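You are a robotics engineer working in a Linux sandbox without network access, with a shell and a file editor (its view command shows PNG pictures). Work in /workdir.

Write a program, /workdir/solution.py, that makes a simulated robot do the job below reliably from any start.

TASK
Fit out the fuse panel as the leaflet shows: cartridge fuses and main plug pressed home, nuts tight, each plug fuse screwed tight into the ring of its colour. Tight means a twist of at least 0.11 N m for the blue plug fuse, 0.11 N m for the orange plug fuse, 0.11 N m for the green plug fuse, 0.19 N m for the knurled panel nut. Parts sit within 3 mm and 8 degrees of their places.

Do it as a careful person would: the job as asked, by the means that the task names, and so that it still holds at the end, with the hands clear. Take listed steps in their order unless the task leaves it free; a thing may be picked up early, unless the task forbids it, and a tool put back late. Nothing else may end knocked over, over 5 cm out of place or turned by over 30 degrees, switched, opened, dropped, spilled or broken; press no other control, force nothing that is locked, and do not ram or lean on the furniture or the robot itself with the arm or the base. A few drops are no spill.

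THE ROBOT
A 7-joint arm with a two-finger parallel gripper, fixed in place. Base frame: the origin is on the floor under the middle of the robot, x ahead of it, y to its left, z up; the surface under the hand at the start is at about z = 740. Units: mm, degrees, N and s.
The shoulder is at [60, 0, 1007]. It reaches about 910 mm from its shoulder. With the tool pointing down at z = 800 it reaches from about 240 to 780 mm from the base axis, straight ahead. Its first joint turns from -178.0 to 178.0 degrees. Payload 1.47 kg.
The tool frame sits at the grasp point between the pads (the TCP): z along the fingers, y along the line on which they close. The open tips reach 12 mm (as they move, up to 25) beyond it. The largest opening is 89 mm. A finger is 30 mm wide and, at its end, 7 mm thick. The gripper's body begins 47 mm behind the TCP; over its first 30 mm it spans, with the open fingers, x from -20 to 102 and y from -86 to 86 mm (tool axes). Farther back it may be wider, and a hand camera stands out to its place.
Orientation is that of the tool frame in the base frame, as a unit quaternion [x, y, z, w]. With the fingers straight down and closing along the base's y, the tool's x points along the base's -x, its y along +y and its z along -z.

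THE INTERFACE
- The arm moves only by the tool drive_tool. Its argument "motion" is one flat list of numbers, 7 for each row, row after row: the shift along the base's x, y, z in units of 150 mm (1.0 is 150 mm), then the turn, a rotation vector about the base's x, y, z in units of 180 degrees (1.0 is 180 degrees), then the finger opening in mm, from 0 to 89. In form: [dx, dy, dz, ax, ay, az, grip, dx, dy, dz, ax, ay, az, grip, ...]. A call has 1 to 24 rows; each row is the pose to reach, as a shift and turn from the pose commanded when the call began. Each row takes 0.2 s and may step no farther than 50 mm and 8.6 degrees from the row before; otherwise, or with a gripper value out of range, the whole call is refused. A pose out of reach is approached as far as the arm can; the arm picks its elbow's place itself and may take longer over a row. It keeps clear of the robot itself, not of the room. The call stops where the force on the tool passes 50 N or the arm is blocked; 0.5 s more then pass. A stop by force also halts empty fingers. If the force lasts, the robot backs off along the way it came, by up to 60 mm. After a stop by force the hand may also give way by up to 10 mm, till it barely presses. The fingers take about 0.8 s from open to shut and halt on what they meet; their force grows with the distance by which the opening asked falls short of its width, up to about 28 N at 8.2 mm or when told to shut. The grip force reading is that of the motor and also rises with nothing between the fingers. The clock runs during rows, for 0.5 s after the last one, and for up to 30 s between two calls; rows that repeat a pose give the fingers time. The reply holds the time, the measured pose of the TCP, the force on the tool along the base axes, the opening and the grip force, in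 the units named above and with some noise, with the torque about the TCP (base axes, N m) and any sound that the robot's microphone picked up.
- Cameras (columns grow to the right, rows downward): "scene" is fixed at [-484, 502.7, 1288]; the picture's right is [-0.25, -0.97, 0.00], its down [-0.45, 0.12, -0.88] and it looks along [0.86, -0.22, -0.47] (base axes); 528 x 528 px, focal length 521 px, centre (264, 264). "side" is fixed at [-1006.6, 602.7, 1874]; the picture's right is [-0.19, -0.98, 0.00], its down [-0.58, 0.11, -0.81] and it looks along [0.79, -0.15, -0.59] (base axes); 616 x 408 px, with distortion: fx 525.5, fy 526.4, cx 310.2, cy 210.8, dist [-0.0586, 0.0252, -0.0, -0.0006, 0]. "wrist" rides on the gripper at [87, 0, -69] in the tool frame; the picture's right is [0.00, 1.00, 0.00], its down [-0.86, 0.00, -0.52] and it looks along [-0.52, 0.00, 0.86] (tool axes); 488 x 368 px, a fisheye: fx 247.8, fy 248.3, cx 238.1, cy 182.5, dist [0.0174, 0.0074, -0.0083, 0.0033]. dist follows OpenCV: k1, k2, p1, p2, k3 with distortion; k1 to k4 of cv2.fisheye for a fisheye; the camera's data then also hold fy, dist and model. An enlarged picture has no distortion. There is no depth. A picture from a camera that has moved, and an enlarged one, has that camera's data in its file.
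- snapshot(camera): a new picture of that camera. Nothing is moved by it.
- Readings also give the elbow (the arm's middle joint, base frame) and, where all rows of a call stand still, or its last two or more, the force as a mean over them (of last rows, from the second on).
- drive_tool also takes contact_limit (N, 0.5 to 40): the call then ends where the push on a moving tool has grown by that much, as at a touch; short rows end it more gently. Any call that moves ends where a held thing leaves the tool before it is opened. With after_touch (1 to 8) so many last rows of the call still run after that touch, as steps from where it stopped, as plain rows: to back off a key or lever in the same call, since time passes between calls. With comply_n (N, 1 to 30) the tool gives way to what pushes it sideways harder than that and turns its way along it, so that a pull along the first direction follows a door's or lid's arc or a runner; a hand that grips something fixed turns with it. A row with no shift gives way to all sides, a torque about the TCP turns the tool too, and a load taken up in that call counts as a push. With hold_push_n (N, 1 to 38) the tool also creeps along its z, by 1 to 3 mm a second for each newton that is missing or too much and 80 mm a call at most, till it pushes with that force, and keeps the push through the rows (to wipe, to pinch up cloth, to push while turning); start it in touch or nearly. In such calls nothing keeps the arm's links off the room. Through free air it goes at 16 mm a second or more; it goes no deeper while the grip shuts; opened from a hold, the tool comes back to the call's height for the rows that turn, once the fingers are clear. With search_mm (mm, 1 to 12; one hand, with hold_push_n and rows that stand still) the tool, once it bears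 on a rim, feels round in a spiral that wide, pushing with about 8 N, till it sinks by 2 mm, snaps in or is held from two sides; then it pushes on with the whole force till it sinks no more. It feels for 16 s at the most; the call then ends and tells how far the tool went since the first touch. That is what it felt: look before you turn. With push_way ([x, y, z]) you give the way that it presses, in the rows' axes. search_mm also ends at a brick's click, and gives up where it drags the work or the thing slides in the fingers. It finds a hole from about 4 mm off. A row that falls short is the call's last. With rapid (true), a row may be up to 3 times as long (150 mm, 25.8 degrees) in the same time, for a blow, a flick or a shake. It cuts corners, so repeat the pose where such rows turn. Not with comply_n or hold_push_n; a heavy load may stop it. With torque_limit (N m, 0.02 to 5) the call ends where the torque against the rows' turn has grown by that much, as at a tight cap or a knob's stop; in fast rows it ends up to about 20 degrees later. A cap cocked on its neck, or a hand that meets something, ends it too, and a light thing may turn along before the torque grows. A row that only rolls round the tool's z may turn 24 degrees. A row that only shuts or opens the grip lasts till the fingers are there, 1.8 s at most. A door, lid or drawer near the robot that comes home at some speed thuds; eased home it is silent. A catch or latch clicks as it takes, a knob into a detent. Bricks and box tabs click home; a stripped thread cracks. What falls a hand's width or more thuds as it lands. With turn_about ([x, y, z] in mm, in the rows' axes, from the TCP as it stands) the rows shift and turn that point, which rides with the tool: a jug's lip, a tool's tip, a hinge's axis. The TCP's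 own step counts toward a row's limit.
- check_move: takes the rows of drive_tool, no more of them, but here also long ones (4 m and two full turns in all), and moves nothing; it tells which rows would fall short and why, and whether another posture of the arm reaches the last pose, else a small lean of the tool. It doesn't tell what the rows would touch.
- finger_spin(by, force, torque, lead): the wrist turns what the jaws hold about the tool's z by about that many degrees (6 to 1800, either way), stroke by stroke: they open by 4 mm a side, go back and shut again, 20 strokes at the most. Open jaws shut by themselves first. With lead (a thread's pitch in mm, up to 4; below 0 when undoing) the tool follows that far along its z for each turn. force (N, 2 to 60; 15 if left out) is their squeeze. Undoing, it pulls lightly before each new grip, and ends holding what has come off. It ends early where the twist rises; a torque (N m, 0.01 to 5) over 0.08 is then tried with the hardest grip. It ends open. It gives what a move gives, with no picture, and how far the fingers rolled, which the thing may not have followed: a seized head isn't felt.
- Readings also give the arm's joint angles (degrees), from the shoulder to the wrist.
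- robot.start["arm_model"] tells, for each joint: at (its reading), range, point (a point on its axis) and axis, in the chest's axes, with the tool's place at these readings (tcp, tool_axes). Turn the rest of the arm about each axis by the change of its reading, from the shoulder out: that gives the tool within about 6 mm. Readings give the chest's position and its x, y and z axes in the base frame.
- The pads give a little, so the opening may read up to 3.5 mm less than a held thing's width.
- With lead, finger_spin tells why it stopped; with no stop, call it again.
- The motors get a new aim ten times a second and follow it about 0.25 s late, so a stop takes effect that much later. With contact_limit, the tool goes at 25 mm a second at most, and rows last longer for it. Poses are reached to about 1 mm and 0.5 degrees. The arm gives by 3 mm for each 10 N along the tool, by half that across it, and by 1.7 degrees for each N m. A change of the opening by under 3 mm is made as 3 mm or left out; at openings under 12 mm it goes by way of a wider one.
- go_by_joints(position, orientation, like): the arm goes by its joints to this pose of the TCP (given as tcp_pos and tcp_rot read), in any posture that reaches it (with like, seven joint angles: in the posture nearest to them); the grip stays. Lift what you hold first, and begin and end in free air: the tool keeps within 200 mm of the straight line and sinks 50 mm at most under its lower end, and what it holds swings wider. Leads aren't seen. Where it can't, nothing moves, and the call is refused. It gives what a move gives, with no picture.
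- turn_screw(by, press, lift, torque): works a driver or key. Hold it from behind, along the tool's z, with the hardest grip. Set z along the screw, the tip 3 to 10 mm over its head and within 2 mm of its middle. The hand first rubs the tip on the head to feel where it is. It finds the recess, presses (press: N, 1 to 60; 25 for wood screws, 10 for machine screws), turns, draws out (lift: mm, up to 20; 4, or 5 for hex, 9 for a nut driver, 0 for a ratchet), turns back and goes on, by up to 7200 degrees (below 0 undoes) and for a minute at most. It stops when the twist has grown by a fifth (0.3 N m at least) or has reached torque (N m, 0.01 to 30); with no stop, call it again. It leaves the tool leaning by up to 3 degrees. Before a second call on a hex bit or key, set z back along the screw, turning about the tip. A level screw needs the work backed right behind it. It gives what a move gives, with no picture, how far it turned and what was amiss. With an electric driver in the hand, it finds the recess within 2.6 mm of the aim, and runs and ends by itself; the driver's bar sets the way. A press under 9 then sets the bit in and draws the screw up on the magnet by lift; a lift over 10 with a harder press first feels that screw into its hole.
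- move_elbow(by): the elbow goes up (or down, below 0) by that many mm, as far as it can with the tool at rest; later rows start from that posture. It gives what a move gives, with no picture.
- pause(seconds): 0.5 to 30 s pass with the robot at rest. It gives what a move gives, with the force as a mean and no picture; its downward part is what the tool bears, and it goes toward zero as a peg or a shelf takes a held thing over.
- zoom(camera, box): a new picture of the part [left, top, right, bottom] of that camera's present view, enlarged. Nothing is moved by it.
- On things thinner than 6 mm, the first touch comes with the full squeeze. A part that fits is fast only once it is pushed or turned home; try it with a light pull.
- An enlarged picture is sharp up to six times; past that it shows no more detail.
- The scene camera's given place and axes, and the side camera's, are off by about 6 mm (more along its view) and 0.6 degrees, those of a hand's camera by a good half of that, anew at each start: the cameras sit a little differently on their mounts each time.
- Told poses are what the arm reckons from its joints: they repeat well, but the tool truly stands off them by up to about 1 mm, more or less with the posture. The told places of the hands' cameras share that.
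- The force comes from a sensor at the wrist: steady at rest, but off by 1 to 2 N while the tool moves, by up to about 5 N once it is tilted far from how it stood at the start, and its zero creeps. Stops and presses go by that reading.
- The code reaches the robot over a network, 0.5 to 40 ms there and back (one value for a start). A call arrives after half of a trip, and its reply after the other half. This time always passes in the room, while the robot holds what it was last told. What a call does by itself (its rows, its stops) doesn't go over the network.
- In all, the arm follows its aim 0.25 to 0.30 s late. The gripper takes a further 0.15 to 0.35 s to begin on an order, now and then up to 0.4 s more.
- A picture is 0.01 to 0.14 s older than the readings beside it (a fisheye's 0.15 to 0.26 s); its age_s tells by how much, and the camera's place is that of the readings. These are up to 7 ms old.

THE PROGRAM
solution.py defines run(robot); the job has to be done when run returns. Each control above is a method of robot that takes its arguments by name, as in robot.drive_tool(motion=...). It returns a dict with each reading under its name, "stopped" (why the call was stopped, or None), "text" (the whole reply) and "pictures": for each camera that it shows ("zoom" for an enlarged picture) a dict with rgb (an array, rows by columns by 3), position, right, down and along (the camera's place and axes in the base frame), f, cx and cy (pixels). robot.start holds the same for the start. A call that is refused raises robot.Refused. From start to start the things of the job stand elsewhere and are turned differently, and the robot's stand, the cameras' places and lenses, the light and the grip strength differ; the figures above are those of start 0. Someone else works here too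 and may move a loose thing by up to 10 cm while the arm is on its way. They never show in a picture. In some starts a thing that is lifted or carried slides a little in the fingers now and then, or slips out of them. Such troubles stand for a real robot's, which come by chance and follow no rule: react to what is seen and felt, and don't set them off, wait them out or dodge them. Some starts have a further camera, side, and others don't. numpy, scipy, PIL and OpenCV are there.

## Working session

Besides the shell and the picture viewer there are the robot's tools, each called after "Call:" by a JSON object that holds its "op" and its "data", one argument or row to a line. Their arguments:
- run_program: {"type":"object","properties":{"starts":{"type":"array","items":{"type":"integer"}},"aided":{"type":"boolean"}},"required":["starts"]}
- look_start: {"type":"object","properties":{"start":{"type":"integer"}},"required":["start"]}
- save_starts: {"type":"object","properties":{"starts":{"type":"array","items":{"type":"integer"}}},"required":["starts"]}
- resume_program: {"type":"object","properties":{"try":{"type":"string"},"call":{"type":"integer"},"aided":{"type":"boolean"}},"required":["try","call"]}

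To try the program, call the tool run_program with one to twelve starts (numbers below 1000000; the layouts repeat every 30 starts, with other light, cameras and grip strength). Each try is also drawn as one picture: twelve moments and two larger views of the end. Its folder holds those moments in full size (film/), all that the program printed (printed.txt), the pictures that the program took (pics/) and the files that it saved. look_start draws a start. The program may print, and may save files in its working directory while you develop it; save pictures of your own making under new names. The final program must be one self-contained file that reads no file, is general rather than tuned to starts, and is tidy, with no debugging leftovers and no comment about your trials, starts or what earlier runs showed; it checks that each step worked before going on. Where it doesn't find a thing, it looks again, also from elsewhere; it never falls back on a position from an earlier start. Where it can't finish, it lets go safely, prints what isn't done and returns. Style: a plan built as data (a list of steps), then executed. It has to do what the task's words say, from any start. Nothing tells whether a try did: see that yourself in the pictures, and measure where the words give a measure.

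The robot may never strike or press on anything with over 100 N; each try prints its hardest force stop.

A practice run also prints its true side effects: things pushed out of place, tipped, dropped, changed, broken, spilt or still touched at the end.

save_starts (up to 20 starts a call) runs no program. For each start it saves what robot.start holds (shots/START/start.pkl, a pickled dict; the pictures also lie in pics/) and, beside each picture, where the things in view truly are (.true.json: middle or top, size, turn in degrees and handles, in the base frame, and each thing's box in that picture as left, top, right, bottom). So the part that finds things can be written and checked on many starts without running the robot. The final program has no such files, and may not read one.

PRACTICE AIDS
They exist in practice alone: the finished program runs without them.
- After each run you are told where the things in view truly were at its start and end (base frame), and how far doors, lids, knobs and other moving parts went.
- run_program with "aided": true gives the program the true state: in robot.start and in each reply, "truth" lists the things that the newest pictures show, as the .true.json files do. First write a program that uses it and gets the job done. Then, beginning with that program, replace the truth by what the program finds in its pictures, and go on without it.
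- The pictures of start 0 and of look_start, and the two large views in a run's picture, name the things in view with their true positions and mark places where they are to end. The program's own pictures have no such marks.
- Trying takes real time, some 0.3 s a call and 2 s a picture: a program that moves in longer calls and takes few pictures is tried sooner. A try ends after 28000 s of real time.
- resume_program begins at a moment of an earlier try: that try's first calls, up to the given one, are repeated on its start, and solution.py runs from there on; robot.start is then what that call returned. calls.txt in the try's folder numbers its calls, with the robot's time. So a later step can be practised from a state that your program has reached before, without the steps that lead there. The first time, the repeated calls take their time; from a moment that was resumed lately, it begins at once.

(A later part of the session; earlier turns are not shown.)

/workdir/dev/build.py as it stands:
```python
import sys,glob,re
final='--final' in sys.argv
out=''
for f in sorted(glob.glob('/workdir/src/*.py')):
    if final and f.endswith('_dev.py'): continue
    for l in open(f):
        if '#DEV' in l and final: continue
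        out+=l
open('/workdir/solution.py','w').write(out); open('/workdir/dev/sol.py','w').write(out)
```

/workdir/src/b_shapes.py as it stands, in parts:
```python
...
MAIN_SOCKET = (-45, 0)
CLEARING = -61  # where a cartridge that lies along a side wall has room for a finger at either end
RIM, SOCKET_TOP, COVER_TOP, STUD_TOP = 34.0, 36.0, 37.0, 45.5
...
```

```bash
cd /workdir; sed -i 's/^CLEARING = -61/CLEARING = -62/' src/b_shapes.py; cat src/z_dev.py | sed -n 55,120p; cat src/h_fitting.py
```

```text
def keep_measure(kind, shape, guesses, views, limit, spread, axes):
    if not _dev['on']: return
    vs = [({**v.picture, 'rgb': cv2.imencode('.png', v.picture['rgb'])[1]}, v.cover) for v in views]
    pickle.dump(dict(kind=kind.name, shape=shape, guesses=guesses, views=vs, limit=limit, spread=spread, axes=axes, fix=views[0].eye.fix, wood=views[0].eye.wood, truth=_dev['truth']), open(f'm{_dev["n"] + 1:03d}.pkl', 'wb'))


def report(handler, kind, pose):
    s = f'at {carry(inverse(handler.bench.panel), pose[:3, 3]).round(1)} tilt {angle(pose[:3, 2], UP):.1f}'
    name = {'nut': 'knurled panel nut', 'cover': 'panel cover'}.get(kind.name, kind.name)
    c = carry(pose, (0, 0, 11.3)) if kind is PANEL_COVER else pose[:3, 3]
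    T = [t for t in _dev['truth'] if t['name'] == name]
    if T:
        t = min(T, key=lambda t: np.linalg.norm(c - t['centre'])); s += f' err {(c - t["centre"]).round(1)} t{t.get("tilt")}'
    return s


def prepare(fitter, steps):
    _dev.update(on=True, log=open('log.txt', 'w'), trace=open('trace.txt', 'w'), arm=fitter.arm, t0=time.time())
    call = fitter.arm.call

    def spy(control, **kw):
        r = call(control, **kw)
        if 'truth' in r and r.get('pictures'): _dev['truth'] = r['truth']
        if control in ('zoom', 'snapshot'):
            p = list(r['pictures'].values())[0]; a = fitter.arm
            builtins.print('    pic', control, 'cam-reading', np.array(p['position']) - (a.pose @ fitter.camera.mount)[:3, 3], file=_dev['trace'], flush=True)
        return r
    fitter.arm.call = spy
    drops = json.load(open('/workdir/dev/drops.json')).get(','.join(f'{v:.0f}' for v in fitter.arm.robot.start['tcp_pos']), []) if os.path.exists('/workdir/dev/drops.json') else []
    plan = json.load(open('/workdir/dev/drops.json')).get('*', {})
    rng = np.random.default_rng(int(fitter.arm.robot.start['pictures']['wrist']['rgb'].sum()) + plan.get('seed', 0))
    drops += [[title, rng.uniform(a, b)] for title, a, b in plan.get('drops', [])]
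    if 'pick' in plan: drops += plan['pick'][int(os.getcwd().split('start')[-1].split('/')[0]) % len(plan['pick'])] if 'start' in os.getcwd() else plan['pick'][int(rng.integers(len(plan['pick'])))]
    if 'only' in plan: steps = [s for s in steps if s.title in plan['only']]
    if 'attempts' in plan: fitter.ATTEMPTS = plan['attempts']
    log('drops', drops, os.getcwd())
    insert, travel, now = fitter.insert, fitter.travel, {}

    def spy_insert(step):
        now['title'] = step.title
        return insert(step)

    def spy_travel(goal, rest=1):
        title, arm = now.pop('title', None), fitter.arm
        hit = [d for d in drops if d[0] == title]
        if not hit: return travel(goal, rest)
        if len(hit[0]) > 2:
            drops.remove(hit[0]); x, y, z, yaw = hit[0][1:]; load = fitter.load
            at = fitter.bench.panel @ shift(x, y, z) @ spin(z=yaw) @ inverse(shift(*PLAN[[s.title for s in PLAN].index(title)].seat[:3, 3])) @ PLAN[[s.title for s in PLAN].index(title)].seat
            tool = load.kind.nearest(goal @ load.held, at) @ inverse(load.held)
            travel(shift(z=20) @ tool); arm.reach(tool, 3, contact_limit=3); arm.rest()
            log('TEST DROP', report(fitter, load.kind, arm.pose @ load.held))
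            arm.fingers(arm.width + 6); arm.reach(shift(z=25) @ arm.pose); arm.fingers(0)
            raise Trouble('test drop')
        drops.remove(hit[0]); arm.raise_elbow(); rows = fitter.route(goal)
        run = np.r_[0, np.cumsum([apart(a, b) for a, b in zip(rows, rows[1:])])]
        left = [np.hypot(*(r - goal)[:2, 3]) for r in rows]; hit[0][1] = min(hit[0][1], left[0] - 1)
        n = next(i for i, d in enumerate(left) if d <= hit[0][1])
        share = (left[n - 1] - hit[0][1]) / max(left[n - 1] - left[n], 1e-6) if n else 1
        part = line(rows[n - 1], rows[n], 2) if n else [rows[0]]
        arm.drive(rows[:n] + [part[min(len(part) - 1, int(share * len(part)))]] * 2)
        log('TEST DROP', report(fitter, fitter.load.kind, arm.pose @ fitter.load.held))
        arm.fingers(arm.width + 12); arm.fingers(0)
        raise Trouble('test drop')
    fitter.insert, fitter.travel = spy_insert, spy_travel
    return steps


# ---------------------------------------------------------------- fitting parts to the panel

@dataclass(frozen=True)
class Press:
    force: float


@dataclass(frozen=True)
class Screw:
    pitch: float
    torque: float
    lift: float  # how far the open fingers must rise to swing clear of the part's neighbours


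@dataclass(frozen=True, eq=False)
class Step:
    title: str
    kind: Optional[Kind]  # None for the plug fuse of the ring's colour
    seat: np.ndarray  # the part's final pose in the panel's frame
    fasten: Union[Press, Screw, None] = None


class Fitter(Handler):
    """Carries out the steps of a plan."""

    ATTEMPTS = 7
    STROKE_END = 168.0  # the last joint's angle at the end of a stroke
    HOME = 2.5  # how far above its seat a fitted part may be measured

    def insert(self, step):
        """Puts the load into its seat and returns its pose there, or None if this grip will not do."""
        arm, bench, kind, load = self.arm, self.bench, step.kind, self.load
        for _ in range(3):
            seat = bench.panel @ step.seat
            tools, cost = self.seat_costs(kind, [inverse(load.held)], [load.width], seat, bench.terrain())
            if not np.isfinite(cost.min()):
                return None
            self.travel(within_reach(shift(z=kind.entry + 24) @ tools[cheapest(cost)]), rest=2)
            view = self.check_load()
            pose, panel = arm.pose @ load.held, bench.panel
            if kind is not PANEL_COVER:
                view = self.camera.snapshot()
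                view.cover.append(carry(pose, kind.points))
                panel = bench.follow_panel([view])
                if panel is None:
                    raise Trouble('the panel has moved')
            goal = kind.nearest(pose, panel @ step.seat) @ inverse(load.held)
            keep('insert', [view], bench, step.title, pose, arm.pose)  #DEV
            if np.linalg.norm(turn_between(tools[cheapest(cost)], goal)) < 5 and self.feel_in(step, goal):
                return arm.pose @ load.held
        raise Trouble(f'the {kind.name} did not go in')

    def thread_takes(self):
        """Starts the load on its thread and tries it with a light pull."""
        arm = self.arm
        self.turn(arm.pose @ self.load.held, 60, 12, torque_limit=0.1)
        before = arm.pose
        arm.reach(shift(z=3) @ before, 1.5)
        taken = (arm.pose - before)[2, 3] < 1.5 and arm.force[2] < -2.5
        log('  pulled', (arm.pose - before)[2, 3], arm.force)  #DEV
        arm.drive(line(arm.aim, before, 8))
        return taken

    def feel_in(self, step, goal):
        """Lowers the load at the goal. If it lands on the rim, tries round the lowest landing so far."""
        arm, kind = self.arm, step.kind
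        grid = spin(z=bearing(goal[:3, 0])) @ np.diag([0.9, 1.0, 1, 1])
        untried = list(carry(grid, [(along, across, 0) for along in range(-6, 7) for across in range(-3, 4)]))
        lowest = np.array([0, 0, np.inf])
        for _ in range(9):
            untried.sort(key=lambda offset: np.hypot(*(offset - lowest)[:2]))
            trial = shift(*untried.pop(0)) @ goal
            over = shift(z=kind.entry + 2.5) @ trial
            for stop in (within_reach(shift(z=6.5) @ over), shift(z=3) @ over, over):
                if not arm.reach(stop, 8):
                    raise Trouble(f'the {kind.name} did not get over its seat')
            unloaded = arm.force
            start = arm.pose  #DEV
            arm.reach(shift(z=-4) @ trial, 1.3, contact_limit=3.5)
            if not arm.holding:
                raise Trouble(f'the {kind.name} has slipped out')
            log('  felt', (trial - goal)[:2, 3], 'height', arm.pose[2, 3] - goal[2, 3], 'side', (start[:3, 3] - goal[:3, 3])[:2], (arm.pose[:3, 3] - goal[:3, 3])[:2], arm.force)  #DEV
            landing = ((arm.bear(kind.push, unloaded) if kind.push else arm.pose) - goal)[:3, 3]
            doubtful = (abs(landing[2] - kind.inside) < 1.5 and isinstance(step.fasten, Screw)
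                        and posture(arm.pose)[2] < 7 and arm.joints[6] < 100)
            if self.thread_takes() if doubtful else landing[2] < kind.inside:
                return True
            if landing[2] < lowest[2] - 0.4:
                lowest = landing
            arm.reach(shift(z=4) @ arm.pose, 4)
        arm.reach(shift(z=14) @ arm.pose, 7)
        return False

    def bring(self, step, pose=None):
        """Fetches a part, takes a better hold of it if need be, and puts it into its seat."""
        for _ in range(4):
            pose = self.locate(step.kind) if pose is None else pose
            self.pick(step.kind, pose, self.bench.panel @ step.seat)
            pose = self.insert(step)
            if pose is not None:
                return pose
            self.set_down()
        raise Trouble(f'no grip takes the {step.kind.name} to its seat')

    def upright_tool(self, step, roll):
        """The plain grip, from straight above, on a seated part: the one nearest to this roll."""
        grip = min(step.kind.grips, key=lambda grip: grip.cost)
        tools = self.bench.panel @ step.seat @ np.array(step.kind.twins) @ grip.tool
        _, rolls, lean, _ = posture(tools)
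        return tools[np.argmin(np.abs(rolls - roll) + 1000 * ((lean > 3) | (np.abs(rolls) > self.STROKE_END)))], grip.width

    def press(self, step):
        """Presses a part home with the shut fingertips, which also tell how deep it sits."""
        arm = self.arm
        tool, _ = self.upright_tool(step, arm.stance[5])
        crown = carry(self.bench.panel @ step.seat, step.kind.points)[:, 2].max()
        tool[2, 3] = crown + tip_reach(0)
        self.travel(within_reach(shift(z=26) @ tool), rest=0)
        arm.fingers(0)
        arm.reach(shift(z=14) @ tool, 6, contact_limit=4)
        unloaded, snaps = arm.force, arm.snaps
        arm.reach(shift(z=-4) @ tool, 1.5, contact_limit=4)
        for force in (step.fasten.force, step.fasten.force + 10):
            height = arm.bear(force, unloaded)[2, 3] - tool[2, 3]
            log('  pressed', force, 'height', height, 'snaps', arm.snaps - snaps)  #DEV
            if arm.snaps > snaps:
                break
        self.withdraw()
        if not -3.5 < height < (3.5 if arm.snaps > snaps else 2.2):
            raise Trouble(f'the {step.kind.name} is not pressed home')

    def turn(self, axis, degrees, stride, pitch=0.0, **limits):
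        """Turns the gripped part clockwise about the upright through `axis`; returns how far the hand went."""
        arm, before, joint = self.arm, self.arm.pose, self.arm.joints[6]
        start = frame(before[:3, 3], arm.aim[:3, :3])
        if posture(start)[2] < 1.2:
            axis = frame(axis[:3, 3], (start @ DOWN)[:3, :3])
        else:
            stride = min(stride, 8)
        count = max(1, int(np.ceil(degrees / stride)))
        arm.drive([axis @ shift(z=-pitch * turn / 360) @ spin(z=-turn) @ inverse(axis) @ start
                   for turn in np.arange(1, count + 1) * degrees / count], **limits)
        rolled = arm.joints[6] - joint
        return rolled + wrap(-turn_between(before, arm.pose)[2] - rolled)

    def turn_back(self, point, width, lift):
        """Opens the fingers and brings them square over the point again, with the wrist turned back."""
        arm = self.arm
        arm.fingers(width + self.RELEASE)
        clear = frame(point + lift * UP, plumb(arm.pose)[:3, :3])
        rows = [clear @ spin(z=-15 * row) for row in range(2 * int((arm.joints[6] + self.STROKE_END + 2) // 30) + 1)]
        if arm.drive(line(arm.aim, clear, 11) + rows):
            arm.reach(shift(z=-lift) @ rows[-1], 3, contact_limit=4)
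        if np.linalg.norm(arm.pose[:3, 3] - point) > 2.8:
            raise Trouble('the fingers met something')

    def tighten(self, axis, torque, zero):
        """Turns on in small steps while the part resists. True once it has borne more than the torque."""
        twists = []
        while len(twists) < 6 or (len(twists) < 34 and max(twists) > 0.08):
            self.turn(axis, 3, 3)
            twists.append(self.arm.twist - zero)
            log('    twist', twists[-1], self.arm.joints[6], self.arm.force, self.arm.pose[2, 3])  #DEV
            if sum(twists[-3:]) / 3 > torque + 0.06 or twists[-1] > torque + 0.17:
                return True
        # Where the pads slip over the corners of the head before that, the peaks tell.
        return np.mean(sorted(twists)[-3:]) > torque + 0.03

    def screw(self, step, pose):
        """Turns a part down its thread, stroke by stroke, until it is tight."""
        arm, kind, thread = self.arm, step.kind, step.fasten
        axis = self.bench.panel @ step.seat
        tool, width = self.upright_tool(step, -self.STROKE_END)
        left = pose[2, 3] - axis[2, 3]
        if self.load and posture(arm.pose)[2] < 7 and apart(arm.pose, shift(z=left) @ tool) < 3:
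            self.load = None
        else:
            if self.load:
                self.let_go()
            arm.fingers(width + self.RELEASE)
            self.travel(within_reach(shift(z=left + 35) @ tool), rest=0)
            self.close_on(shift(z=left) @ tool, width)
        for _ in range(20):
            room, free = self.STROKE_END - arm.joints[6], (left - 1.5) / thread.pitch * 360
            degrees, stride = (min(room, free), 16) if free > 20 else (room, 7)
            went = self.turn(axis, degrees, stride, thread.pitch, torque_limit=0.1)
            left -= went * thread.pitch / 360
            log('  stroke', went, 'left', left, 'z', arm.pose[2, 3], 'off', (arm.pose - axis)[:2, 3], arm.force, 'twist', arm.twist, arm.width, arm.reply['grasp_force'], arm.reply['stopped'])  #DEV
            snug = bool(arm.reply['stopped']) or arm.twist > 0.14
            if left < -3.5 or not (snug or went > degrees - 20):
                break
            if snug or degrees > room - 30:
                self.turn_back(tool[:3, 3] + max(left, -1) * UP, width, thread.lift)
                zero = arm.mean_twist() if snug else 0
                self.shut_on(width)
                if snug and self.tighten(axis, thread.torque, zero):
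                    self.let_go()
                    return
        raise Trouble(f'the {kind.name} does not get tight')

    def inspect(self, step):
        """The pose of the part on or near the step's seat, or None. It is measured against the panel."""
        bench, kind = self.bench, step.kind
        seat = bench.panel @ step.seat
        if kind is PANEL_COVER:
            pose, views = self.examine_cover(seat)
            if pose is None or pose[2, 3] > seat[2, 3] + 5:
                return pose
            panel = bench.follow_panel(views, PANEL_CASE[:1] + moved(COVER_PLATE[:1], step.seat, True) + PANEL_TOPS)
        else:
            shown = [(look, points) for look, points in kind.shape
                     if seat[2, 3] < BENCH + RIM or carry(seat, points)[:, 2].max() > BENCH + COVER_TOP + 3]
            first = self.look_at(seat[:3, 3] + 8 * UP, kind.radius + 18)
            views = [first, self.look_at(seat[:3, 3] + 8 * UP, kind.radius + 18, first)]
            wide = self.camera.snapshot()
            wide.cover.append(carry(shift(z=3) @ seat, kind.points))
            panel = bench.follow_panel([wide])
            pose, quality = measure(kind, shown, [bench.panel @ step.seat], views, 9, (3, 3, 4, 6, 6, 6))
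            log('inspect', quality, report(self, kind, pose))  #DEV
            if quality < 0.3:
                return None
        return kind.tidy(pose if panel is None else bench.panel @ inverse(panel) @ pose)

    def sits(self, step, pose, highest):
        if pose is None:
            return False
        aside, above, askew = step.kind.miss(pose, self.bench.panel @ step.seat)
        log('  sits', aside, above, askew)  #DEV
        return aside < 2.5 and -3 < above < highest and askew < (2 if step.kind is PANEL_COVER else 7)

    def ring_colour(self, step):
        """The colour of the ring round a socket."""
        middle = self.bench.panel @ shift(*step.seat[:2, 3], COVER_TOP)
        ring = carry(middle, lathe((23.7, 0)))
        views = []
        for _ in range(2):
            views.append(self.look_at(middle[:3, 3], 45, *views))
            shares = {colour: sample(views[-1].look(colour), views[-1].project(ring)).mean() for colour in COLOURS}
            second, best = sorted(shares, key=shares.get)[-2:]
            log('ring', shares)  #DEV
            if shares[best] > shares[second] + 0.25:
                return best
        raise Trouble('the colour of the ring is not clear')

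    def attempt(self, step, again):
        bench, kind = self.bench, step.kind
        pose = self.inspect(step) if again else None
        if not self.sits(step, pose, kind.inside if step.fasten else self.HOME):
            pose = self.bring(step, pose)
        if isinstance(step.fasten, Screw):
            self.screw(step, pose)
        elif self.load:
            self.let_go()
        if isinstance(step.fasten, Press):
            self.press(step)
        bench.fitted[step.title] = (kind, step.seat)
        try:
            pose = self.inspect(step)
        finally:
            del bench.fitted[step.title]
        if not self.sits(step, pose, self.HOME):
            raise Trouble(f'the {kind.name} does not sit right')
        bench.forget(pose[:3, 3])
        bench.lost.clear()
        bench.fitted[step.title] = (kind, inverse(bench.panel) @ pose)
        if kind is PANEL_COVER:
            bench.cover = None

    def carry_out(self, step):
        """Does one step; after a mishap it frees the hand, looks round again and tries anew."""
        for number in range(self.ATTEMPTS):
            try:
                log('=====', step.title, number)  #DEV
                if number:
                    self.free_hand()
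                if self.bench is None:
                    self.begin()
                if number or not self.surveys:
                    self.survey()
                if step.kind is None:
                    step = replace(step, kind=PLUG_FUSES[self.ring_colour(step)])
                self.attempt(step, number > 0)
                return True
            except Trouble as trouble:
                print(f'{step.title}: {trouble}')
        return False

    def finish(self):
        """Lets go of anything held and takes the hand well clear of the work."""
        try:
            self.free_hand()
            if self.bench is not None:
                self.travel(self.hub())
        except Trouble as trouble:
            print(f'while clearing the hand: {trouble}')


# ---------------------------------------------------------------- the job

PLAN = [
    *[Step(f'cartridge fuse {number}', CARTRIDGE_FUSE, shift(*at, 23) @ spin(y=90), Press(force=15))
      for number, at in enumerate(CLIPS, 1)],
    Step('cover', PANEL_COVER, shift(z=RIM)),
    *[Step(f'nut {number}', PANEL_NUT, shift(*at, 44.3), Screw(pitch=1.0, torque=0.19, lift=0))
      for number, at in enumerate(STUDS, 1)],
    *[Step(f'plug fuse {number}', None, shift(*at, 35), Screw(pitch=3.6, torque=0.11, lift=19))
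      for number, at in enumerate(SOCKETS, 1)],
    Step('main plug', PLUG, shift(*MAIN_SOCKET, 45) @ spin(z=90), Press(force=22)),
]


def run(robot):
    fitter = Fitter(robot)
    remaining = list(PLAN)
    remaining = prepare(fitter, remaining)  #DEV
    while remaining and fitter.carry_out(remaining[0]):
        print(f'done: {remaining.pop(0).title}')
    fitter.finish()
    if remaining:
        print('not done: ' + ', '.join(step.title for step in remaining))
```

```bash
cd /workdir; echo '{"*": {"drops": [["nut 2",0,200],["plug fuse 2",0,120],["main plug",0,150]], "pick": [[["cartridge fuse 1",-40,-50,52,12]], [["cartridge fuse 2",-122,-50,52,-13]]]}}' > dev/drops.json; python3 dev/build.py; cat dev/rec.sh
```

```text
#!/bin/bash
# rec.sh RUNPREFIX : what happened after each drop or trouble
for d in /workdir/runs/$1*; do echo "## $(basename $d)"; grep -E 'TEST DROP|examine|grip cost|>> |left the tool|set down|rest |pulled' $d/log.txt | awk '/TEST DROP|>> [^d]/{p=1} />> done/{p=0} p' | grep -v -e 'test drop' -e 'not done' -e '>> .*left the tool' | awk '/examine/{e=$0; next} {if(e!=""){print e; e=""} print}' | sed -e 's#/[0-9]* # #' -e 's/  */ /g' -e 's/\[ /[/g' -e 's/ \]/]/g' -e 's/cartridge fuse//g' -e 's/ posture.*//' -e 's/TEST DROP at \(\[[^]]*\]\).*/DROP \1/' -e "s/! .'stopped in row.*left the tool.*/SLIP/" -e 's/ err \(\[[^]]*\]\).*/ e\1/' -e 's/>> [^:]*: />> /' -e 's/\.[0-9][0-9] / /g' -e 's/ onward/ on/' -e 's/width [0-9]* //' -e 's/examine  *[0-9]*/ex/' | cut -c1-110 | tr '\n' '|' | cut -c1-${2:-900}; echo; done
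```

Call:
{"op": "run_program", "data": {
  "starts": [34,35,36,37],
  "aided": true
}}

```text
start 34: the program ran to its end; ended at 1340 s after 807 calls; force stops 0; side effects: none; picture: runs/025_start34/film.png
truly, at the start (base frame, mm): panel cover middle [368.0, 256.0, 751.0], turned -45.0 degrees; cartridge fuse middle [242.0, 467.0, 761.0], turned -41.0 degrees; cartridge fuse middle [273.0, 503.0, 761.0], turned -41.0 degrees; knurled panel nut middle [70.0, 532.0, 747.0], turned -42.0 degrees; knurled panel nut middle [198.0, 621.0, 747.0], turned -99.0 degrees; blue plug fuse middle [499.0, 90.0, 758.0], turned -87.0 degrees; orange plug fuse middle [727.0, 106.0, 758.0], turned 19.0 degrees; green plug fuse middle [562.0, 43.0, 758.0], turned -175.0 degrees; blue plug fuse middle [752.0, 213.0, 758.0], turned 71.0 degrees; main plug middle [332.0, 671.0, 762.0], turned -139.0 degrees; drilled fuse block middle [622.0, 156.0, 751.0], turned -45.0 degrees
truly, at the end (base frame, mm): panel cover middle [499.0, 386.0, 785.0], turned -45.0 degrees; cartridge fuse middle [448.0, 473.0, 763.0], turned -45.0 degrees; cartridge fuse middle [412.0, 436.0, 763.0], turned 135.0 degrees; knurled panel nut middle [402.0, 482.0, 784.0], turned -12.0 degrees; knurled panel nut middle [595.0, 288.0, 784.0], turned 75.0 degrees; blue plug fuse middle [499.0, 90.0, 758.0], turned -87.0 degrees; orange plug fuse middle [704.0, 193.0, 755.0], turned 37.0 degrees; green plug fuse middle [562.0, 43.0, 758.0], turned -175.0 degrees; blue plug fuse middle [546.0, 383.0, 775.0], turned 57.0 degrees; main plug middle [332.0, 671.0, 762.0], turned -139.0 degrees; fuse panel middle [499.0, 385.0, 763.0], turned -45.0 degrees; fuse parts board middle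 [263.0, 491.0, 752.0], turned -41.0 degrees; drilled fuse block middle [622.0, 156.0, 751.0], turned -45.0 degrees; fuse panel leaflet middle [641.0, 563.0, 873.0], turned -59.0 degrees
truly, parts that move: green mailer right inner wall turns from 90 (shut) to 0 (open) degrees: -0 at the start, -0 to -0 on the way, -0 at the end; green mailer right wall top turns from 90 (shut) to 0 (open) degrees: -0 at the start, -0 to -0 on the way, -0 at the end; green mailer right outer wall turns from 90 (shut) to 0 (open) degrees: -0 at the start, -0 to -0 on the way, -0 at the end; green mailer right front ear turns from 90 (shut) to 0 (open) degrees: -0 at the start, -0 to -0 on the way, -0 at the end; green mailer right back ear turns from 90 (shut) to 0 (open) degrees: 0 at the start, 0 to 0 on the way, 0 at the end
cartridge fuse 1: test drop
cartridge fuse 1: the cartridge fuse cannot be gripped where it lies
cartridge fuse 1: the arm did not get there (stopped in row 4: the held thing left the tool; the commanded pose is now the measured one)
done: cartridge fuse 1
done: cartridge fuse 2
done: cover
nut 1: the arm did not get there (stopped in row 8: the held thing left the tool; the commanded pose is now the measured one)
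done: nut 1
nut 2: test drop
done: nut 2
done: plug fuse 1
plug fuse 2: test drop
plug fuse 2: the orange plug fuse cannot be gripped where it lies
plug fuse 2: the orange plug fuse cannot be gripped where it lies
plug fuse 2: the orange plug fuse cannot be gripped where it lies
plug fuse 2: the orange plug fuse cannot be gripped where it lies
plug fuse 2: the orange plug fuse cannot be gripped where it lies
plug fuse 2: the orange plug fuse cannot be gripped where it lies
not done: plug fuse 2, plug fuse 3, plug fuse 4, main plug

start 35: the program ran to its end; ended at 1442 s after 882 calls; force stops 0; side effects: none; picture: runs/025_start35/film.png
truly, at the start (base frame, mm): panel cover middle [342.0, 372.0, 751.0], turned -40.0 degrees; cartridge fuse middle [234.0, 614.0, 761.0], turned -42.0 degrees; cartridge fuse middle [266.0, 650.0, 761.0], turned -42.0 degrees; knurled panel nut middle [141.0, 679.0, 747.0], turned -81.0 degrees; knurled panel nut middle [60.0, 688.0, 747.0], turned -129.0 degrees; blue plug fuse middle [666.0, 365.0, 758.0], turned -21.0 degrees; orange plug fuse middle [562.0, 83.0, 758.0], turned -42.0 degrees; green plug fuse middle [725.0, 326.0, 758.0], turned 178.0 degrees; blue plug fuse middle [526.0, 151.0, 758.0], turned -50.0 degrees; main plug middle [207.0, 526.0, 770.0], turned -56.0 degrees; fuse parts board middle [253.0, 636.0, 752.0], turned -42.0 degrees; green mailer right inner wall middle [3.0, 786.0, 741.0], turned to -0.0 degrees (shut 90.0, open 0.0); green mailer right front ear middle [-115.0, 787.0, 741.0], turned to -0.0 degrees (shut 90.0, open 0.0)
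truly, at the end (base frame, mm): panel cover middle [463.0, 492.0, 785.0], turned -45.0 degrees; cartridge fuse middle [376.0, 542.0, 763.0], turned -45.0 degrees; cartridge fuse middle [413.0, 579.0, 763.0], turned -45.0 degrees; knurled panel nut middle [560.0, 394.0, 784.0], turned -72.0 degrees; knurled panel nut middle [366.0, 589.0, 784.0], turned 35.0 degrees; blue plug fuse middle [510.0, 489.0, 775.0], turned -34.0 degrees; orange plug fuse middle [549.0, 450.0, 775.0], turned -167.0 degrees; green plug fuse middle [465.0, 444.0, 775.0], turned 165.0 degrees; blue plug fuse middle [504.0, 405.0, 775.0], turned -49.0 degrees; main plug middle [432.0, 524.0, 785.0], turned 135.0 degrees; fuse panel middle [463.0, 491.0, 763.0], turned -45.0 degrees; fuse parts board middle [255.0, 637.0, 752.0], turned -42.0 degrees; drilled fuse block middle [587.0, 262.0, 751.0], turned -45.0 degrees; fuse panel leaflet middle [686.0, 596.0, 873.0], turned -39.0 degrees
truly, parts that move: green mailer right inner wall turns from 90 (shut) to 0 (open) degrees: -0 at the start, -0 to -0 on the way, -0 at the end; green mailer right front ear turns from 90 (shut) to 0 (open) degrees: -0 at the start, -0 to -0 on the way, -0 at the end; green mailer right wall top turns from 90 (shut) to 0 (open) degrees: -0 at the start, -0 to -0 on the way, -0 at the end; green mailer right outer wall turns from 90 (shut) to 0 (open) degrees: -0 at the start, -0 to -0 on the way, -0 at the end; green mailer right back ear turns from 90 (shut) to 0 (open) degrees: 0 at the start, 0 to 0 on the way, 0 at the end
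done: cartridge fuse 1
cartridge fuse 2: test drop
cartridge fuse 2: the cartridge fuse cannot be gripped where it lies
cartridge fuse 2: the cartridge fuse cannot be gripped where it lies
cartridge fuse 2: the cartridge fuse cannot be gripped where it lies
done: cartridge fuse 2
done: cover
done: nut 1
nut 2: test drop
done: nut 2
done: plug fuse 1
plug fuse 2: test drop
done: plug fuse 2
done: plug fuse 3
done: plug fuse 4
main plug: test drop
done: main plug

start 36: the program ran to its end; ended at 1147 s after 598 calls; force stops 0; side effects: none; picture: runs/025_start36/film.png
truly, at the start (base frame, mm): panel cover middle [419.0, 154.0, 751.0], turned 129.0 degrees; cartridge fuse middle [284.0, 383.0, 761.0], turned -45.0 degrees; cartridge fuse middle [317.0, 416.0, 761.0], turned -45.0 degrees; knurled panel nut middle [229.0, 453.0, 747.0], turned 155.0 degrees; knurled panel nut middle [436.0, 553.0, 747.0], turned 28.0 degrees; blue plug fuse middle [632.0, -97.0, 758.0], turned -2.0 degrees; orange plug fuse middle [763.0, -5.0, 758.0], turned -81.0 degrees; green plug fuse middle [705.0, 163.0, 758.0], turned 40.0 degrees; blue plug fuse middle [529.0, -47.0, 758.0], turned 145.0 degrees; main plug middle [464.0, 508.0, 758.0], turned 71.0 degrees; drilled fuse block middle [658.0, 49.0, 751.0], turned -45.0 degrees
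truly, at the end (base frame, mm): panel cover middle [534.0, 280.0, 785.0], turned -45.0 degrees; cartridge fuse middle [483.0, 365.0, 763.0], turned 135.0 degrees; cartridge fuse middle [447.0, 328.0, 763.0], turned -45.0 degrees; knurled panel nut middle [578.0, 194.0, 767.0], turned -40.0 degrees; knurled panel nut middle [436.0, 375.0, 784.0], turned 55.0 degrees; blue plug fuse middle [632.0, -97.0, 758.0], turned -2.0 degrees; orange plug fuse middle [763.0, -5.0, 758.0], turned -81.0 degrees; green plug fuse middle [705.0, 163.0, 758.0], turned 40.0 degrees; blue plug fuse middle [529.0, -47.0, 758.0], turned 145.0 degrees; main plug middle [464.0, 508.0, 758.0], turned 71.0 degrees; fuse panel middle [534.0, 279.0, 763.0], turned -45.0 degrees; fuse parts board middle [306.0, 405.0, 752.0], turned -45.0 degrees; drilled fuse block middle [658.0, 49.0, 751.0], turned -45.0 degrees; fuse panel leaflet middle [721.0, 437.0, 873.0], turned -33.0 degrees
truly, parts that move: green mailer right inner wall turns from 90 (shut) to 0 (open) degrees: -0 at the start, -0 to -0 on the way, -0 at the end; green mailer right wall top turns from 90 (shut) to 0 (open) degrees: -0 at the start, -0 to -0 on the way, -0 at the end; green mailer right outer wall turns from 90 (shut) to 0 (open) degrees: -0 at the start, -0 to -0 on the way, -0 at the end; green mailer right front ear turns from 90 (shut) to 0 (open) degrees: -0 at the start, -0 to -0 on the way, -0 at the end; green mailer right back ear turns from 90 (shut) to 0 (open) degrees: 0 at the start, 0 to 0 on the way, 0 at the end; green mailer right lid wing turns from 90 (shut) to 0 (open) degrees: 0 at the start, 0 to 0 on the way, 0 at the end; green mailer tuck flap turns from 90 (shut) to 0 (open) degrees: -0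 at the start, -0 to -0 on the way, -0 at the end; green mailer lid turns from 90 (shut) to 0 (open) degrees: -0 at the start, -0 to -0 on the way, -0 at the end
cartridge fuse 1: test drop
cartridge fuse 1: the cartridge fuse cannot be gripped where it lies
done: cartridge fuse 1
done: cartridge fuse 2
done: cover
done: nut 1
nut 2: test drop
nut 2: the nut is not where it was seen
nut 2: the nut is not where it was seen
nut 2: the nut is not where it was seen
nut 2: the nut is not where it was seen
nut 2: the nut is not where it was seen
nut 2: the nut is not where it was seen
not done: nut 2, plug fuse 1, plug fuse 2, plug fuse 3, plug fuse 4, main plug

start 37: the program ran to its end; ended at 1566 s after 978 calls; force stops 0; side effects: none; picture: runs/025_start37/film.png
truly, at the start (base frame, mm): panel cover middle [498.0, 222.0, 751.0], turned -42.0 degrees; cartridge fuse middle [354.0, 453.0, 761.0], turned -45.0 degrees; cartridge fuse middle [388.0, 487.0, 761.0], turned -45.0 degrees; knurled panel nut middle [506.0, 552.0, 747.0], turned -5.0 degrees; knurled panel nut middle [447.0, 453.0, 751.0], turned -167.0 degrees; blue plug fuse middle [713.0, -10.0, 758.0], turned -146.0 degrees; orange plug fuse middle [823.0, 243.0, 758.0], turned -20.0 degrees; green plug fuse middle [786.0, 33.0, 755.0], turned 33.0 degrees; blue plug fuse middle [613.0, 26.0, 758.0], turned -131.0 degrees; main plug middle [291.0, 349.0, 762.0], turned -61.0 degrees
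truly, at the end (base frame, mm): panel cover middle [604.0, 350.0, 785.0], turned -45.0 degrees; cartridge fuse middle [518.0, 400.0, 763.0], turned -45.0 degrees; cartridge fuse middle [555.0, 437.0, 763.0], turned -45.0 degrees; knurled panel nut middle [701.0, 252.0, 784.0], turned 174.0 degrees; knurled panel nut middle [508.0, 447.0, 784.0], turned -142.0 degrees; blue plug fuse middle [645.0, 263.0, 775.0], turned 64.0 degrees; orange plug fuse middle [690.0, 308.0, 775.0], turned -117.0 degrees; green plug fuse middle [606.0, 302.0, 775.0], turned -161.0 degrees; blue plug fuse middle [652.0, 347.0, 775.0], turned -102.0 degrees; main plug middle [573.0, 382.0, 785.0], turned 135.0 degrees; fuse panel middle [604.0, 350.0, 763.0], turned -45.0 degrees; fuse parts board middle [375.0, 474.0, 752.0], turned -45.0 degrees; drilled fuse block middle [728.0, 120.0, 751.0], turned -45.0 degrees; fuse panel leaflet middle [749.0, 533.0, 873.0], turned -51.0 degrees
truly, parts that move: green mailer right inner wall turns from 90 (shut) to 0 (open) degrees: -0 at the start, -0 to -0 on the way, -0 at the end; green mailer right wall top turns from 90 (shut) to 0 (open) degrees: -0 at the start, -0 to -0 on the way, -0 at the end; green mailer right outer wall turns from 90 (shut) to 0 (open) degrees: -0 at the start, -0 to -0 on the way, -0 at the end; green mailer right front ear turns from 90 (shut) to 0 (open) degrees: -0 at the start, -0 to -0 on the way, -0 at the end; green mailer right back ear turns from 90 (shut) to 0 (open) degrees: 0 at the start, 0 to 0 on the way, 0 at the end
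done: cartridge fuse 1
cartridge fuse 2: test drop
cartridge fuse 2: the cartridge fuse cannot be gripped where it lies
cartridge fuse 2: the cartridge fuse cannot be gripped where it lies
done: cartridge fuse 2
done: cover
nut 1: there is no place to set the nut down
  while setting it down: there is no place to set the nut down
done: nut 1
nut 2: test drop
done: nut 2
done: plug fuse 1
plug fuse 2: test drop
done: plug fuse 2
done: plug fuse 3
done: plug fuse 4
main plug: test drop
done: main plug
```

```bash
cd /workdir; bash dev/rec.sh 025 2500
```

```text
## 025_start34
89 DROP [-40.1 -50.1 52.2]|134 ex at [-40.1 -49.4 14.2] tilt 90.3 e[0.3 0.4 0.5]|134 grip cost inf on inf gap 16 pitch 10.00|154 >> the  cannot be gripped where it lies|194 ex at [-62.4 -51. 14.6] tilt 90.0 e[0.7 0.1 0.8]|194 grip cost 254 on 150 gap 8 pitch 90.00|207 rest 90 10.07|208 SLIP|249 ex at [-54.5 -87.4 7.4] tilt 90.0 e[0.2 0. 0.7]|249 grip cost 213 on 150 gap 16 pitch 90.00|265 rest 90 9.61|268 rest 90 1.02|272 set down at [-350.1 -149.5 6.9] tilt 89.9 e[0. 0.9 -26.9]|295 ex at [-349.9 -149.6 6.8] tilt 89.9 e[0.2 -0.3 0.1]|295 grip cost -4 on -4 gap 16 pitch 90.00|499 exnut 0 at [-353.9 -160.7 8.1] tilt 0.2 e[0.3 0.5 1.4]|499 grip cost -13 on -13 gap 16 pitch 0.00|522 pulled 0 [-1.5 2.7 -5.4]|675 DROP [-6.5 -12.6 87.5]|724 exnut 0 at [-3. -12.8 64.8] tilt 0.7 e[0.5 0.4 1.1]|724 grip cost -12 on -13 gap 16 pitch 0.00|748 pulled 0 [1.9 1.6 -5.8]|1004 DROP [162.5 14. 97.4]|1056 exorange plug fuse 0 at [281.9 9.6 16.] tilt 75.4 e[0.4 -0.3 1.3]|1056 grip cost inf on inf gap 16 pitch 170.00|1056 >> the orange plug fuse cannot be gripped where it lies|1108 exorange plug fuse 0 at [282. 9.7 15.8] tilt 75.8 e[0.7 -0.4 1.1]|1108 grip cost inf on inf gap 16 pitch 170.00|1108 >> the orange plug fuse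 cannot be gripped where it lies|1163 exorange plug fuse 0 at [282. 9.5 15.9] tilt 75.6 e[0.5 -0.6 1.2]|1163 grip cost inf on inf gap 16 pitch 170.00|1163 >> the orange plug fuse cannot be gripped where it lies|1218 exorange plug fuse 0 at [281.8 9.3 15.5] tilt 75.8 e[0.3 -0.3 0.8]|1218 grip cost inf on inf gap 16 pitch 170.00|1218 >> the orange plug fuse cannot be gripped where it lies|1274 exorange plug fuse 0 at [281.8 9.4 15.9] tilt 75.7 e[0.5 -0.4 1.2]|1274 grip cost inf on inf gap 16 pitch 170.00|1274 >> the orange plug fuse cannot be gripped where it lies|1330 exorange plug fuse 0 at [281.6 9.7 15.6] tilt 75.4 e[0.5 -0.2 0.9]|1330 grip cost inf on inf gap 16 pitch 170.00|1330 >> the orange plug fuse cannot be gripped where it lies|

## 025_start35
141 DROP [-122.1 -50.2 51.8]|183 ex at [-122.2 -49.8 13.7] tilt 89.4 e[0.8 0.2 0.1]|183 grip cost inf on inf gap 16 pitch 10.00|202 >> the  cannot be gripped where it lies|243 ex at [-117.4 -51.4 14.4] tilt 89.9 e[0.6 0.6 0.9]|243 grip cost inf on inf gap 16 pitch 10.00|259 >> the  cannot be gripped where it lies|302 ex at [-82.4 -55.1 14.2] tilt 89.7 e[-0.1 -0.1 0.6]|302 grip cost inf on inf gap 16 pitch 10.00|317 >> the  cannot be gripped where it lies|356 ex at [-61. -54.8 14.1] tilt 90.0 e[0.3 0.4 0.5]|356 grip cost 72 on -3 gap 16 pitch 90.00|653 DROP [119. -3.2 86.8]|707 exnut 0 at [121.5 -3.3 44.7] tilt 1.7 e[-0.2 0.2 0.1]|707 grip cost -11 on -13 gap 16 pitch 0.00|736 pulled 0 [-0.4 -2.5 -5.8]|985 DROP [108.8 14.8 97.6]|1028 exorange plug fuse 0 at [90.8 32.1 47.1] tilt 69.8 e[0.1 0.2 -0.5]|1028 grip cost 280 on 175 gap 16 pitch 50.00|1332 DROP [-80.4 -34.8 78.9]|1382 exmain plug 0 at [-79.9 -34.5 58.7] tilt 0.5 e[0.1 0.6 0.2]|1382 grip cost 2 on 0 gap 16 pitch 0.00|

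## 025_start36
91 DROP [-39.5 -49.2 52.3]|137 ex at [-39.8 -48.7 14.2] tilt 90.2 e[-0.6 0.2 0.5]|137 grip cost inf on inf gap 16 pitch 10.00|152 >> the  cannot be gripped where it lies|194 ex at [-61.6 -47.5 14.4] tilt 90.2 e[-0.9 0.5 0.7]|194 grip cost 250 on 150 gap 8 pitch 90.00|207 rest 90 10.19|211 rest 90 1.23|216 set down at [-370.2 -28.4 7.4] tilt 90.0 e[0.5 0.3 -26.3]|239 ex at [-370.7 -28.9 6.3] tilt 90.5 e[-1.2 0.3 -0.4]|239 grip cost -4 on -5 gap 16 pitch 90.00|601 DROP [92.3 -8.6 86.6]|698 exnut 0 at [-136.6 -0.1 44.3] tilt 2.2 e[-0.5 0.4 0.6]|701 >> the nut is not where it was seen|774 exnut 0 at [199.2 44.6 24.6] tilt 148.8 e[127.4 -23.2 -2.1]|789 >> the nut is not where it was seen|901 exnut 0 at [-136.4 -0.4 44.5] tilt 1.9 e[-0.5 0.3 0.8]|904 >> the nut is not where it was seen|963 exnut 0 at [-153.7 -285.5 7.4] tilt 155.2 e[-213.5 -189.9 -36.2]|978 >> the nut is not where it was seen|1047 exnut 0 at [-530.4 235.4 19.4] tilt 92.4 e[-113.8 445.1 -24.2]|1062 >> the nut is not where it was seen|1120 exnut 0 at [-527.5 229.1 19.2] tilt 97.3 e[-117.2 438.5 -24.5]|1134 >> the nut is not where it was seen|

## 025_start37
147 DROP [-121.9 -49.8 52.3]|188 ex at [-122.5 -51.4 14.4] tilt 89.9 e[0. 0.2 0.8]|188 grip cost inf on inf gap 16 pitch 10.00|208 >> the  cannot be gripped where it lies|246 ex at [-113.1 -53.3 14.1] tilt 89.9 e[-0.5 0.7 0.5]|246 grip cost inf on inf gap 16 pitch 10.00|267 >> the  cannot be gripped where it lies|312 ex at [-63.2 -54.2 14.1] tilt 89.7 e[-0.1 0.3 0.5]|312 grip cost 234 on 150 gap 16 pitch 90.00|327 rest 90 10.28|331 rest 90 0.94|335 set down at [-370. -171.2 6.6] tilt 89.9 e[-0.5 -0.9 -29.]|353 ex at [-368.2 -174.6 6.9] tilt 90.0 e[0.3 -0.6 0.2]|353 grip cost -4 on -5 gap 16 pitch 90.00|513 >> there is no place to set the nut down|516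 >> there is no place to set the nut down|712 DROP [88.2 10.2 86.5]|765 exnut 0 at [88.3 10.3 44.5] tilt 1.1 e[0.5 -0.4 0.9]|765 grip cost -0 on -6 gap 16 pitch 0.00|1030 DROP [186.1 63.9 74.4]|1073 exorange plug fuse 0 at [175.6 64.7 18.6] tilt 32.7 e[-0.1 -0.1 0.]|1073 grip cost 100 on 1 gap 16 pitch 10.00|1415 DROP [-93.5 -61.7 75.3]|1459 exmain plug 0 at [-137.2 -110.2 18.2] tilt 124.6 e[0.2 -0.3 0.5]|1459 grip cost 244 on 171 gap 16 pitch 80.00|1474 rest 38 25.59|1478 rest 38 23.01|1484 set down at [-130.3 -130.4 18.2] tilt 38.1 e[0.7 -0.4 -29.5]|1499 exmain plug 0 at [-130.3 -130.3 18.3] tilt 37.2 e[-0.3 -0.3 -0.3]|1499 grip cost 52 on 3 gap 16 pitch 10.00|
```

```bash
cd /workdir; cat src/f_bench.py; ls runs/025_start34/film runs/025_start34 | head -40; ls runs/025_start34/pics | tail -5
```

```text
# ---------------------------------------------------------------- what is known of the bench

LEVEL = (4, 4, 0.01, 0.01, 0.01, 4)  # the spread of something that lies flat


@dataclass(eq=False)
class Sighting:
    kind: Kind
    point: np.ndarray
    contrast: float


def find_cover_roughly(views):
    """Where the cover lies, from pictures taken anywhere, and how sure that is."""
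    charts = [Chart([view], shift(380, 150, BENCH + 3), (520, 650), 5) for view in views]
    return best_match(charts, standing_on('wood', COVER_PLATE, 18), range(0, 360, 7))


class Bench:
    """The panel, the things around it and where loose parts were seen."""

    def __init__(self, panel):
        self.panel = panel
        self.cover = None  # its pose, while it lies neither in the hand nor on its seat
        self.fitted = {}  # by step: (kind, pose in the panel's frame)
        self.things = {}  # by name: (shape, pose)
        self.tall, self.screens, self.sightings, self.barren = [], [], [], []
        self.lost = []  # where a part has left the hand during the present step
        self.spots = []  # (pose, how much of the bench's own wood shows round it)

    def chart(self, views, height, step=4):
        return Chart(views, self.panel @ shift(-50, -40, height), (540, 270), step)

    def panel_shape(self):
        lids = [pose for kind, pose in self.fitted.values() if kind is PANEL_COVER]
        shape = PANEL
        if lids:
            shape = PANEL_CASE[:1] + moved(COVER_PLATE, lids[0]) + PANEL_TOPS + moved(COVER_HANDLE, lids[0], True)
        return shape + [piece for kind, pose in self.fitted.values()
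                        if kind is not PANEL_COVER and (pose[2, 3] > RIM or not lids)
                        for piece in moved(kind.shape, pose, plain=True)]

    def search_panel(self, views, headings):
        shape = standing_on('wood', [piece for piece in self.panel_shape() if piece[0] != 'dark'], 18)
        score, pose = best_match([self.chart(views, 30)], shape, headings)
        log('search panel', score, pose[:3, 3])  #DEV
        if score < 0.2:
            raise Trouble('the panel is not to be seen')
        self.panel = pose @ shift(z=-30)

    def follow_panel(self, views, shape=None):
        """The panel's pose as these views show it, or None. Keeps its place on the bench up to date."""
        shape = shape or self.panel_shape()
        pose, fit = refine(shape, self.panel, views, (3, 3, 1.5, 0.25, 0.25, 1),
                           (5, 3.5, 2, 1.2, 0.8, 0.6), axes=self.panel)
        log('follow panel', fit, six(inverse(self.panel) @ pose))  #DEV
        draw('panel', views, shape, pose)  #DEV
        if fit < 0.4:
            return None
        self.panel = shift(*pose[:2, 3], self.panel[2, 3]) @ spin(z=bearing(pose[:3, 0]))
        return pose

    def map_room(self, views):
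        """Finds the wall and the leaflet, the two tall things near the work."""
        chart = Chart(views, self.panel @ shift(340, -50), (160, 180), 2)
        rise = cv2.Sobel(cv2.GaussianBlur(chart.look('pale'), (0, 0), 1.5), -1, 1, 0)
        rise *= cv2.erode(chart.seen, np.ones((9, 9)))
        foot = carry(inverse(self.panel), chart.points[np.arange(len(rise)), rise.argmax(axis=1)])
        slope, distance = siegelslopes(foot[:, 0], foot[:, 1])
        wall = self.panel @ shift(distance) @ spin(z=-np.degrees(np.arctan(slope)))
        _, leaflet = best_match([Chart(views, self.panel @ shift(0, 140), (400, 130), 3)],
                                LEAFLET_FOOT, np.arange(-24, 25, 2))
        leaflet, _ = refine(LEAFLET, leaflet, views, (10, 10, 0.01, 0.01, 0.01, 2), (12, 8, 4, 2))
        unseen = carry(self.panel, slab((-900, 600), (250, 700), (300,)))
        self.tall = [unseen, carry(wall, slab((0, 400), (-700, 700), (900,))),
                     *[carry(leaflet, solid) for solid in LEAFLET_SOLIDS]]
        self.screens = [carry(leaflet, LEAFLET_BODY)]
        log('wall', distance, slope, 'leaflet', six(inverse(self.panel) @ leaflet))  #DEV

    def map_things(self, views):
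        """Finds the low things that the hand has to keep clear of."""
        for name, shape, sign, height, headings in (
                ('board', BOARD, BOARD_SIGN, 21, range(-30, 31, 5)),
                ('block', BLOCK, standing_on(None, BLOCK, 15), 22, range(-42, 45, 7)),
                ('carton', CARTON, standing_on('wood', CARTON, 15), 19, range(-90, 90, 12))):
            score, pose = best_match([self.chart(views, height)], sign, headings)
            guesses = [pose @ shift(z=-height)] if score > 0.25 else []
            guesses += [self.things[name][1]] if name in self.things else []
            if guesses:
                pose, fit = max((refine(shape, guess, views, LEVEL, (12, 8, 5, 3, 2)) for guess in guesses),
                                key=lambda entry: entry[1])
                if fit > 0.5 or name not in self.things:
                    self.things[name] = (shape, pose)
                log(name, score, fit, six(inverse(self.panel) @ pose))  #DEV

    def find_cover(self, views):
        """Finds the loose cover, on the bench, on the case or leaning against it."""
        sign = standing_on(None, COVER_PLATE, 18)
        score, pose = max((best_match([self.chart(views, height, 5)], sign, range(0, 360, 8))
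                           for height in (3, 22, COVER_TOP + 8)), key=lambda entry: entry[0])
        pose, fit = max((refine(COVER, pose @ spin(x=tilt) @ shift(z=-3), views, (8, 8, 20, 6, 6, 5),
                                (12, 9, 6, 4, 2, 1.5)) for tilt in (0, -20, 20)), key=lambda entry: entry[1])
        self.cover = pose if fit > 0.4 else None
        log('cover', score, fit, six(inverse(self.panel) @ pose))  #DEV

    def spot_parts(self, views):
        """Lists the places that look like loose parts. What a surer kind explains counts for less."""
        taken = [(kind, (self.panel @ pose)[:3, 3]) for kind, pose in self.fitted.values()]
        self.sightings = []
        for kind in KINDS:
            chart = self.chart(views, 0.7 * kind.stature + 5, 2.5)
            others = [sighting.point for sighting in self.sightings if sighting.contrast > 0.2]
            for rank, marks in enumerate(kind.marks):
                for contrast, point in sorted(chart.blobs(marks), key=lambda blob: -blob[0])[:6]:
                    known = [at for other, at in taken if other is kind or at[2] > BENCH + COVER_TOP]
                    known += [sighting.point for sighting in self.sightings if sighting.kind is kind]
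                    if not near(point, known, 24) and carry(inverse(self.panel), point)[0] > -540:
                        doubt = (rank + within_outline(point, self.panel) + near(point, others, 24)
                                 + 2 * near(point, self.barren, 15))
                        self.sightings.append(Sighting(kind, point, contrast * 0.3 ** doubt))
        log('sightings', [(s.kind.name[:5], round(float(s.contrast), 2), *carry(inverse(self.panel), s.point)[:2].round().astype(int).tolist()) for s in self.sightings if s.contrast > .12])  #DEV

    def map_spots(self, views):
        """Lists the places where a part might be set down."""
        chart = self.chart(views, 0)
        wood = chart.mean('wood', np.ones((17, 17)))
        x, y, _ = np.moveaxis(carry(inverse(self.panel), chart.points[::5, ::5]), 2, 0)
        chosen = (x > -410) & (x < 340) & (y > -180) & (y < 95)
        self.spots = [(self.panel @ shift(*at), share)
                      for *at, share in zip(x[chosen], y[chosen], wood[::5, ::5][chosen])]

    def is_fitted(self, point):
        return any(np.linalg.norm(carry(self.panel, pose[:3, 3]) - point) < 12 for _, pose in self.fitted.values())

    def forget(self, point):
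        self.sightings = [sighting for sighting in self.sightings if not near(sighting.point, [point], 28)]

    def terrain(self, but=None):
        """The map of everything on the bench but the loose part at that place."""
        solids = self.tall + [carry(self.panel, solid) for solid in PANEL_SOLIDS]
        solids += [carry(pose, points) for shape, pose in self.things.values() for _, points in shape]
        placed = [(kind, self.panel @ pose) for kind, pose in self.fitted.values()]
        if self.cover is not None and (but is None or not near(but, [self.cover[:3, 3]], 20)):
            placed.append((PANEL_COVER, self.cover))
        solids += [carry(pose, points) for kind, pose in placed for _, points in kind.shape]
        floor = Terrain(self.panel, solids)
        loose = [lathe((seen.kind.marks[0][0][1] + 5, floor.rest_point(seen.point, seen.kind)[2] + seen.kind.stature / 2),
                       at=seen.point[:2], sides=12) for seen in self.sightings
                 if seen.contrast > 0.12 and not within_outline(seen.point, self.panel)
                 and (but is None or not near(but, [seen.point], 28))]
        return Terrain(self.panel, solids, loose)


def within_outline(point, pose):
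    """Whether the point lies over the panel, or the cover, at this pose."""
    return bool(np.all(np.abs(carry(inverse(pose), point)[:2]) < (152, 66)))


def near(point, others, distance):
    return any(np.hypot(*(point - other)[:2]) < distance for other in others)
runs/025_start34:
calls.txt
d001_50_panel.jpg
d003_64_fuse.jpg
d004_69_fuse.jpg
d005_75_fuse.jpg
d006_111_panel.jpg
d008_128_panel.jpg
d009_128_fuse.jpg
d010_130_fuse.jpg
d011_134_fuse.jpg
d012_134_fuse.jpg
d013_172_panel.jpg
d015_188_panel.jpg
d016_188_fuse.jpg
d017_190_fuse.jpg
d018_194_fuse.jpg
d019_198_fuse.jpg
d020_227_panel.jpg
d022_243_panel.jpg
d023_243_fuse.jpg
d024_246_fuse.jpg
d025_249_fuse.jpg
d026_256_fuse.jpg
d027_268_fuse.jpg
d028_280_fuse.jpg
d029_280_fuse.jpg
d030_280_fuse.jpg
d031_280_fuse.jpg
d032_280_fuse.jpg
d033_280_fuse.jpg
d034_285_fuse.jpg
d035_285_fuse.jpg
d036_285_fuse.jpg
d037_285_fuse.jpg
d038_285_fuse.jpg
d039_285_fuse.jpg
d040_292_fuse.jpg
d041_295_fuse.jpg
d042_300_fuse.jpg
859_zoom.png
861_zoom.json
861_zoom.png
864_zoom.json
864_zoom.png
```

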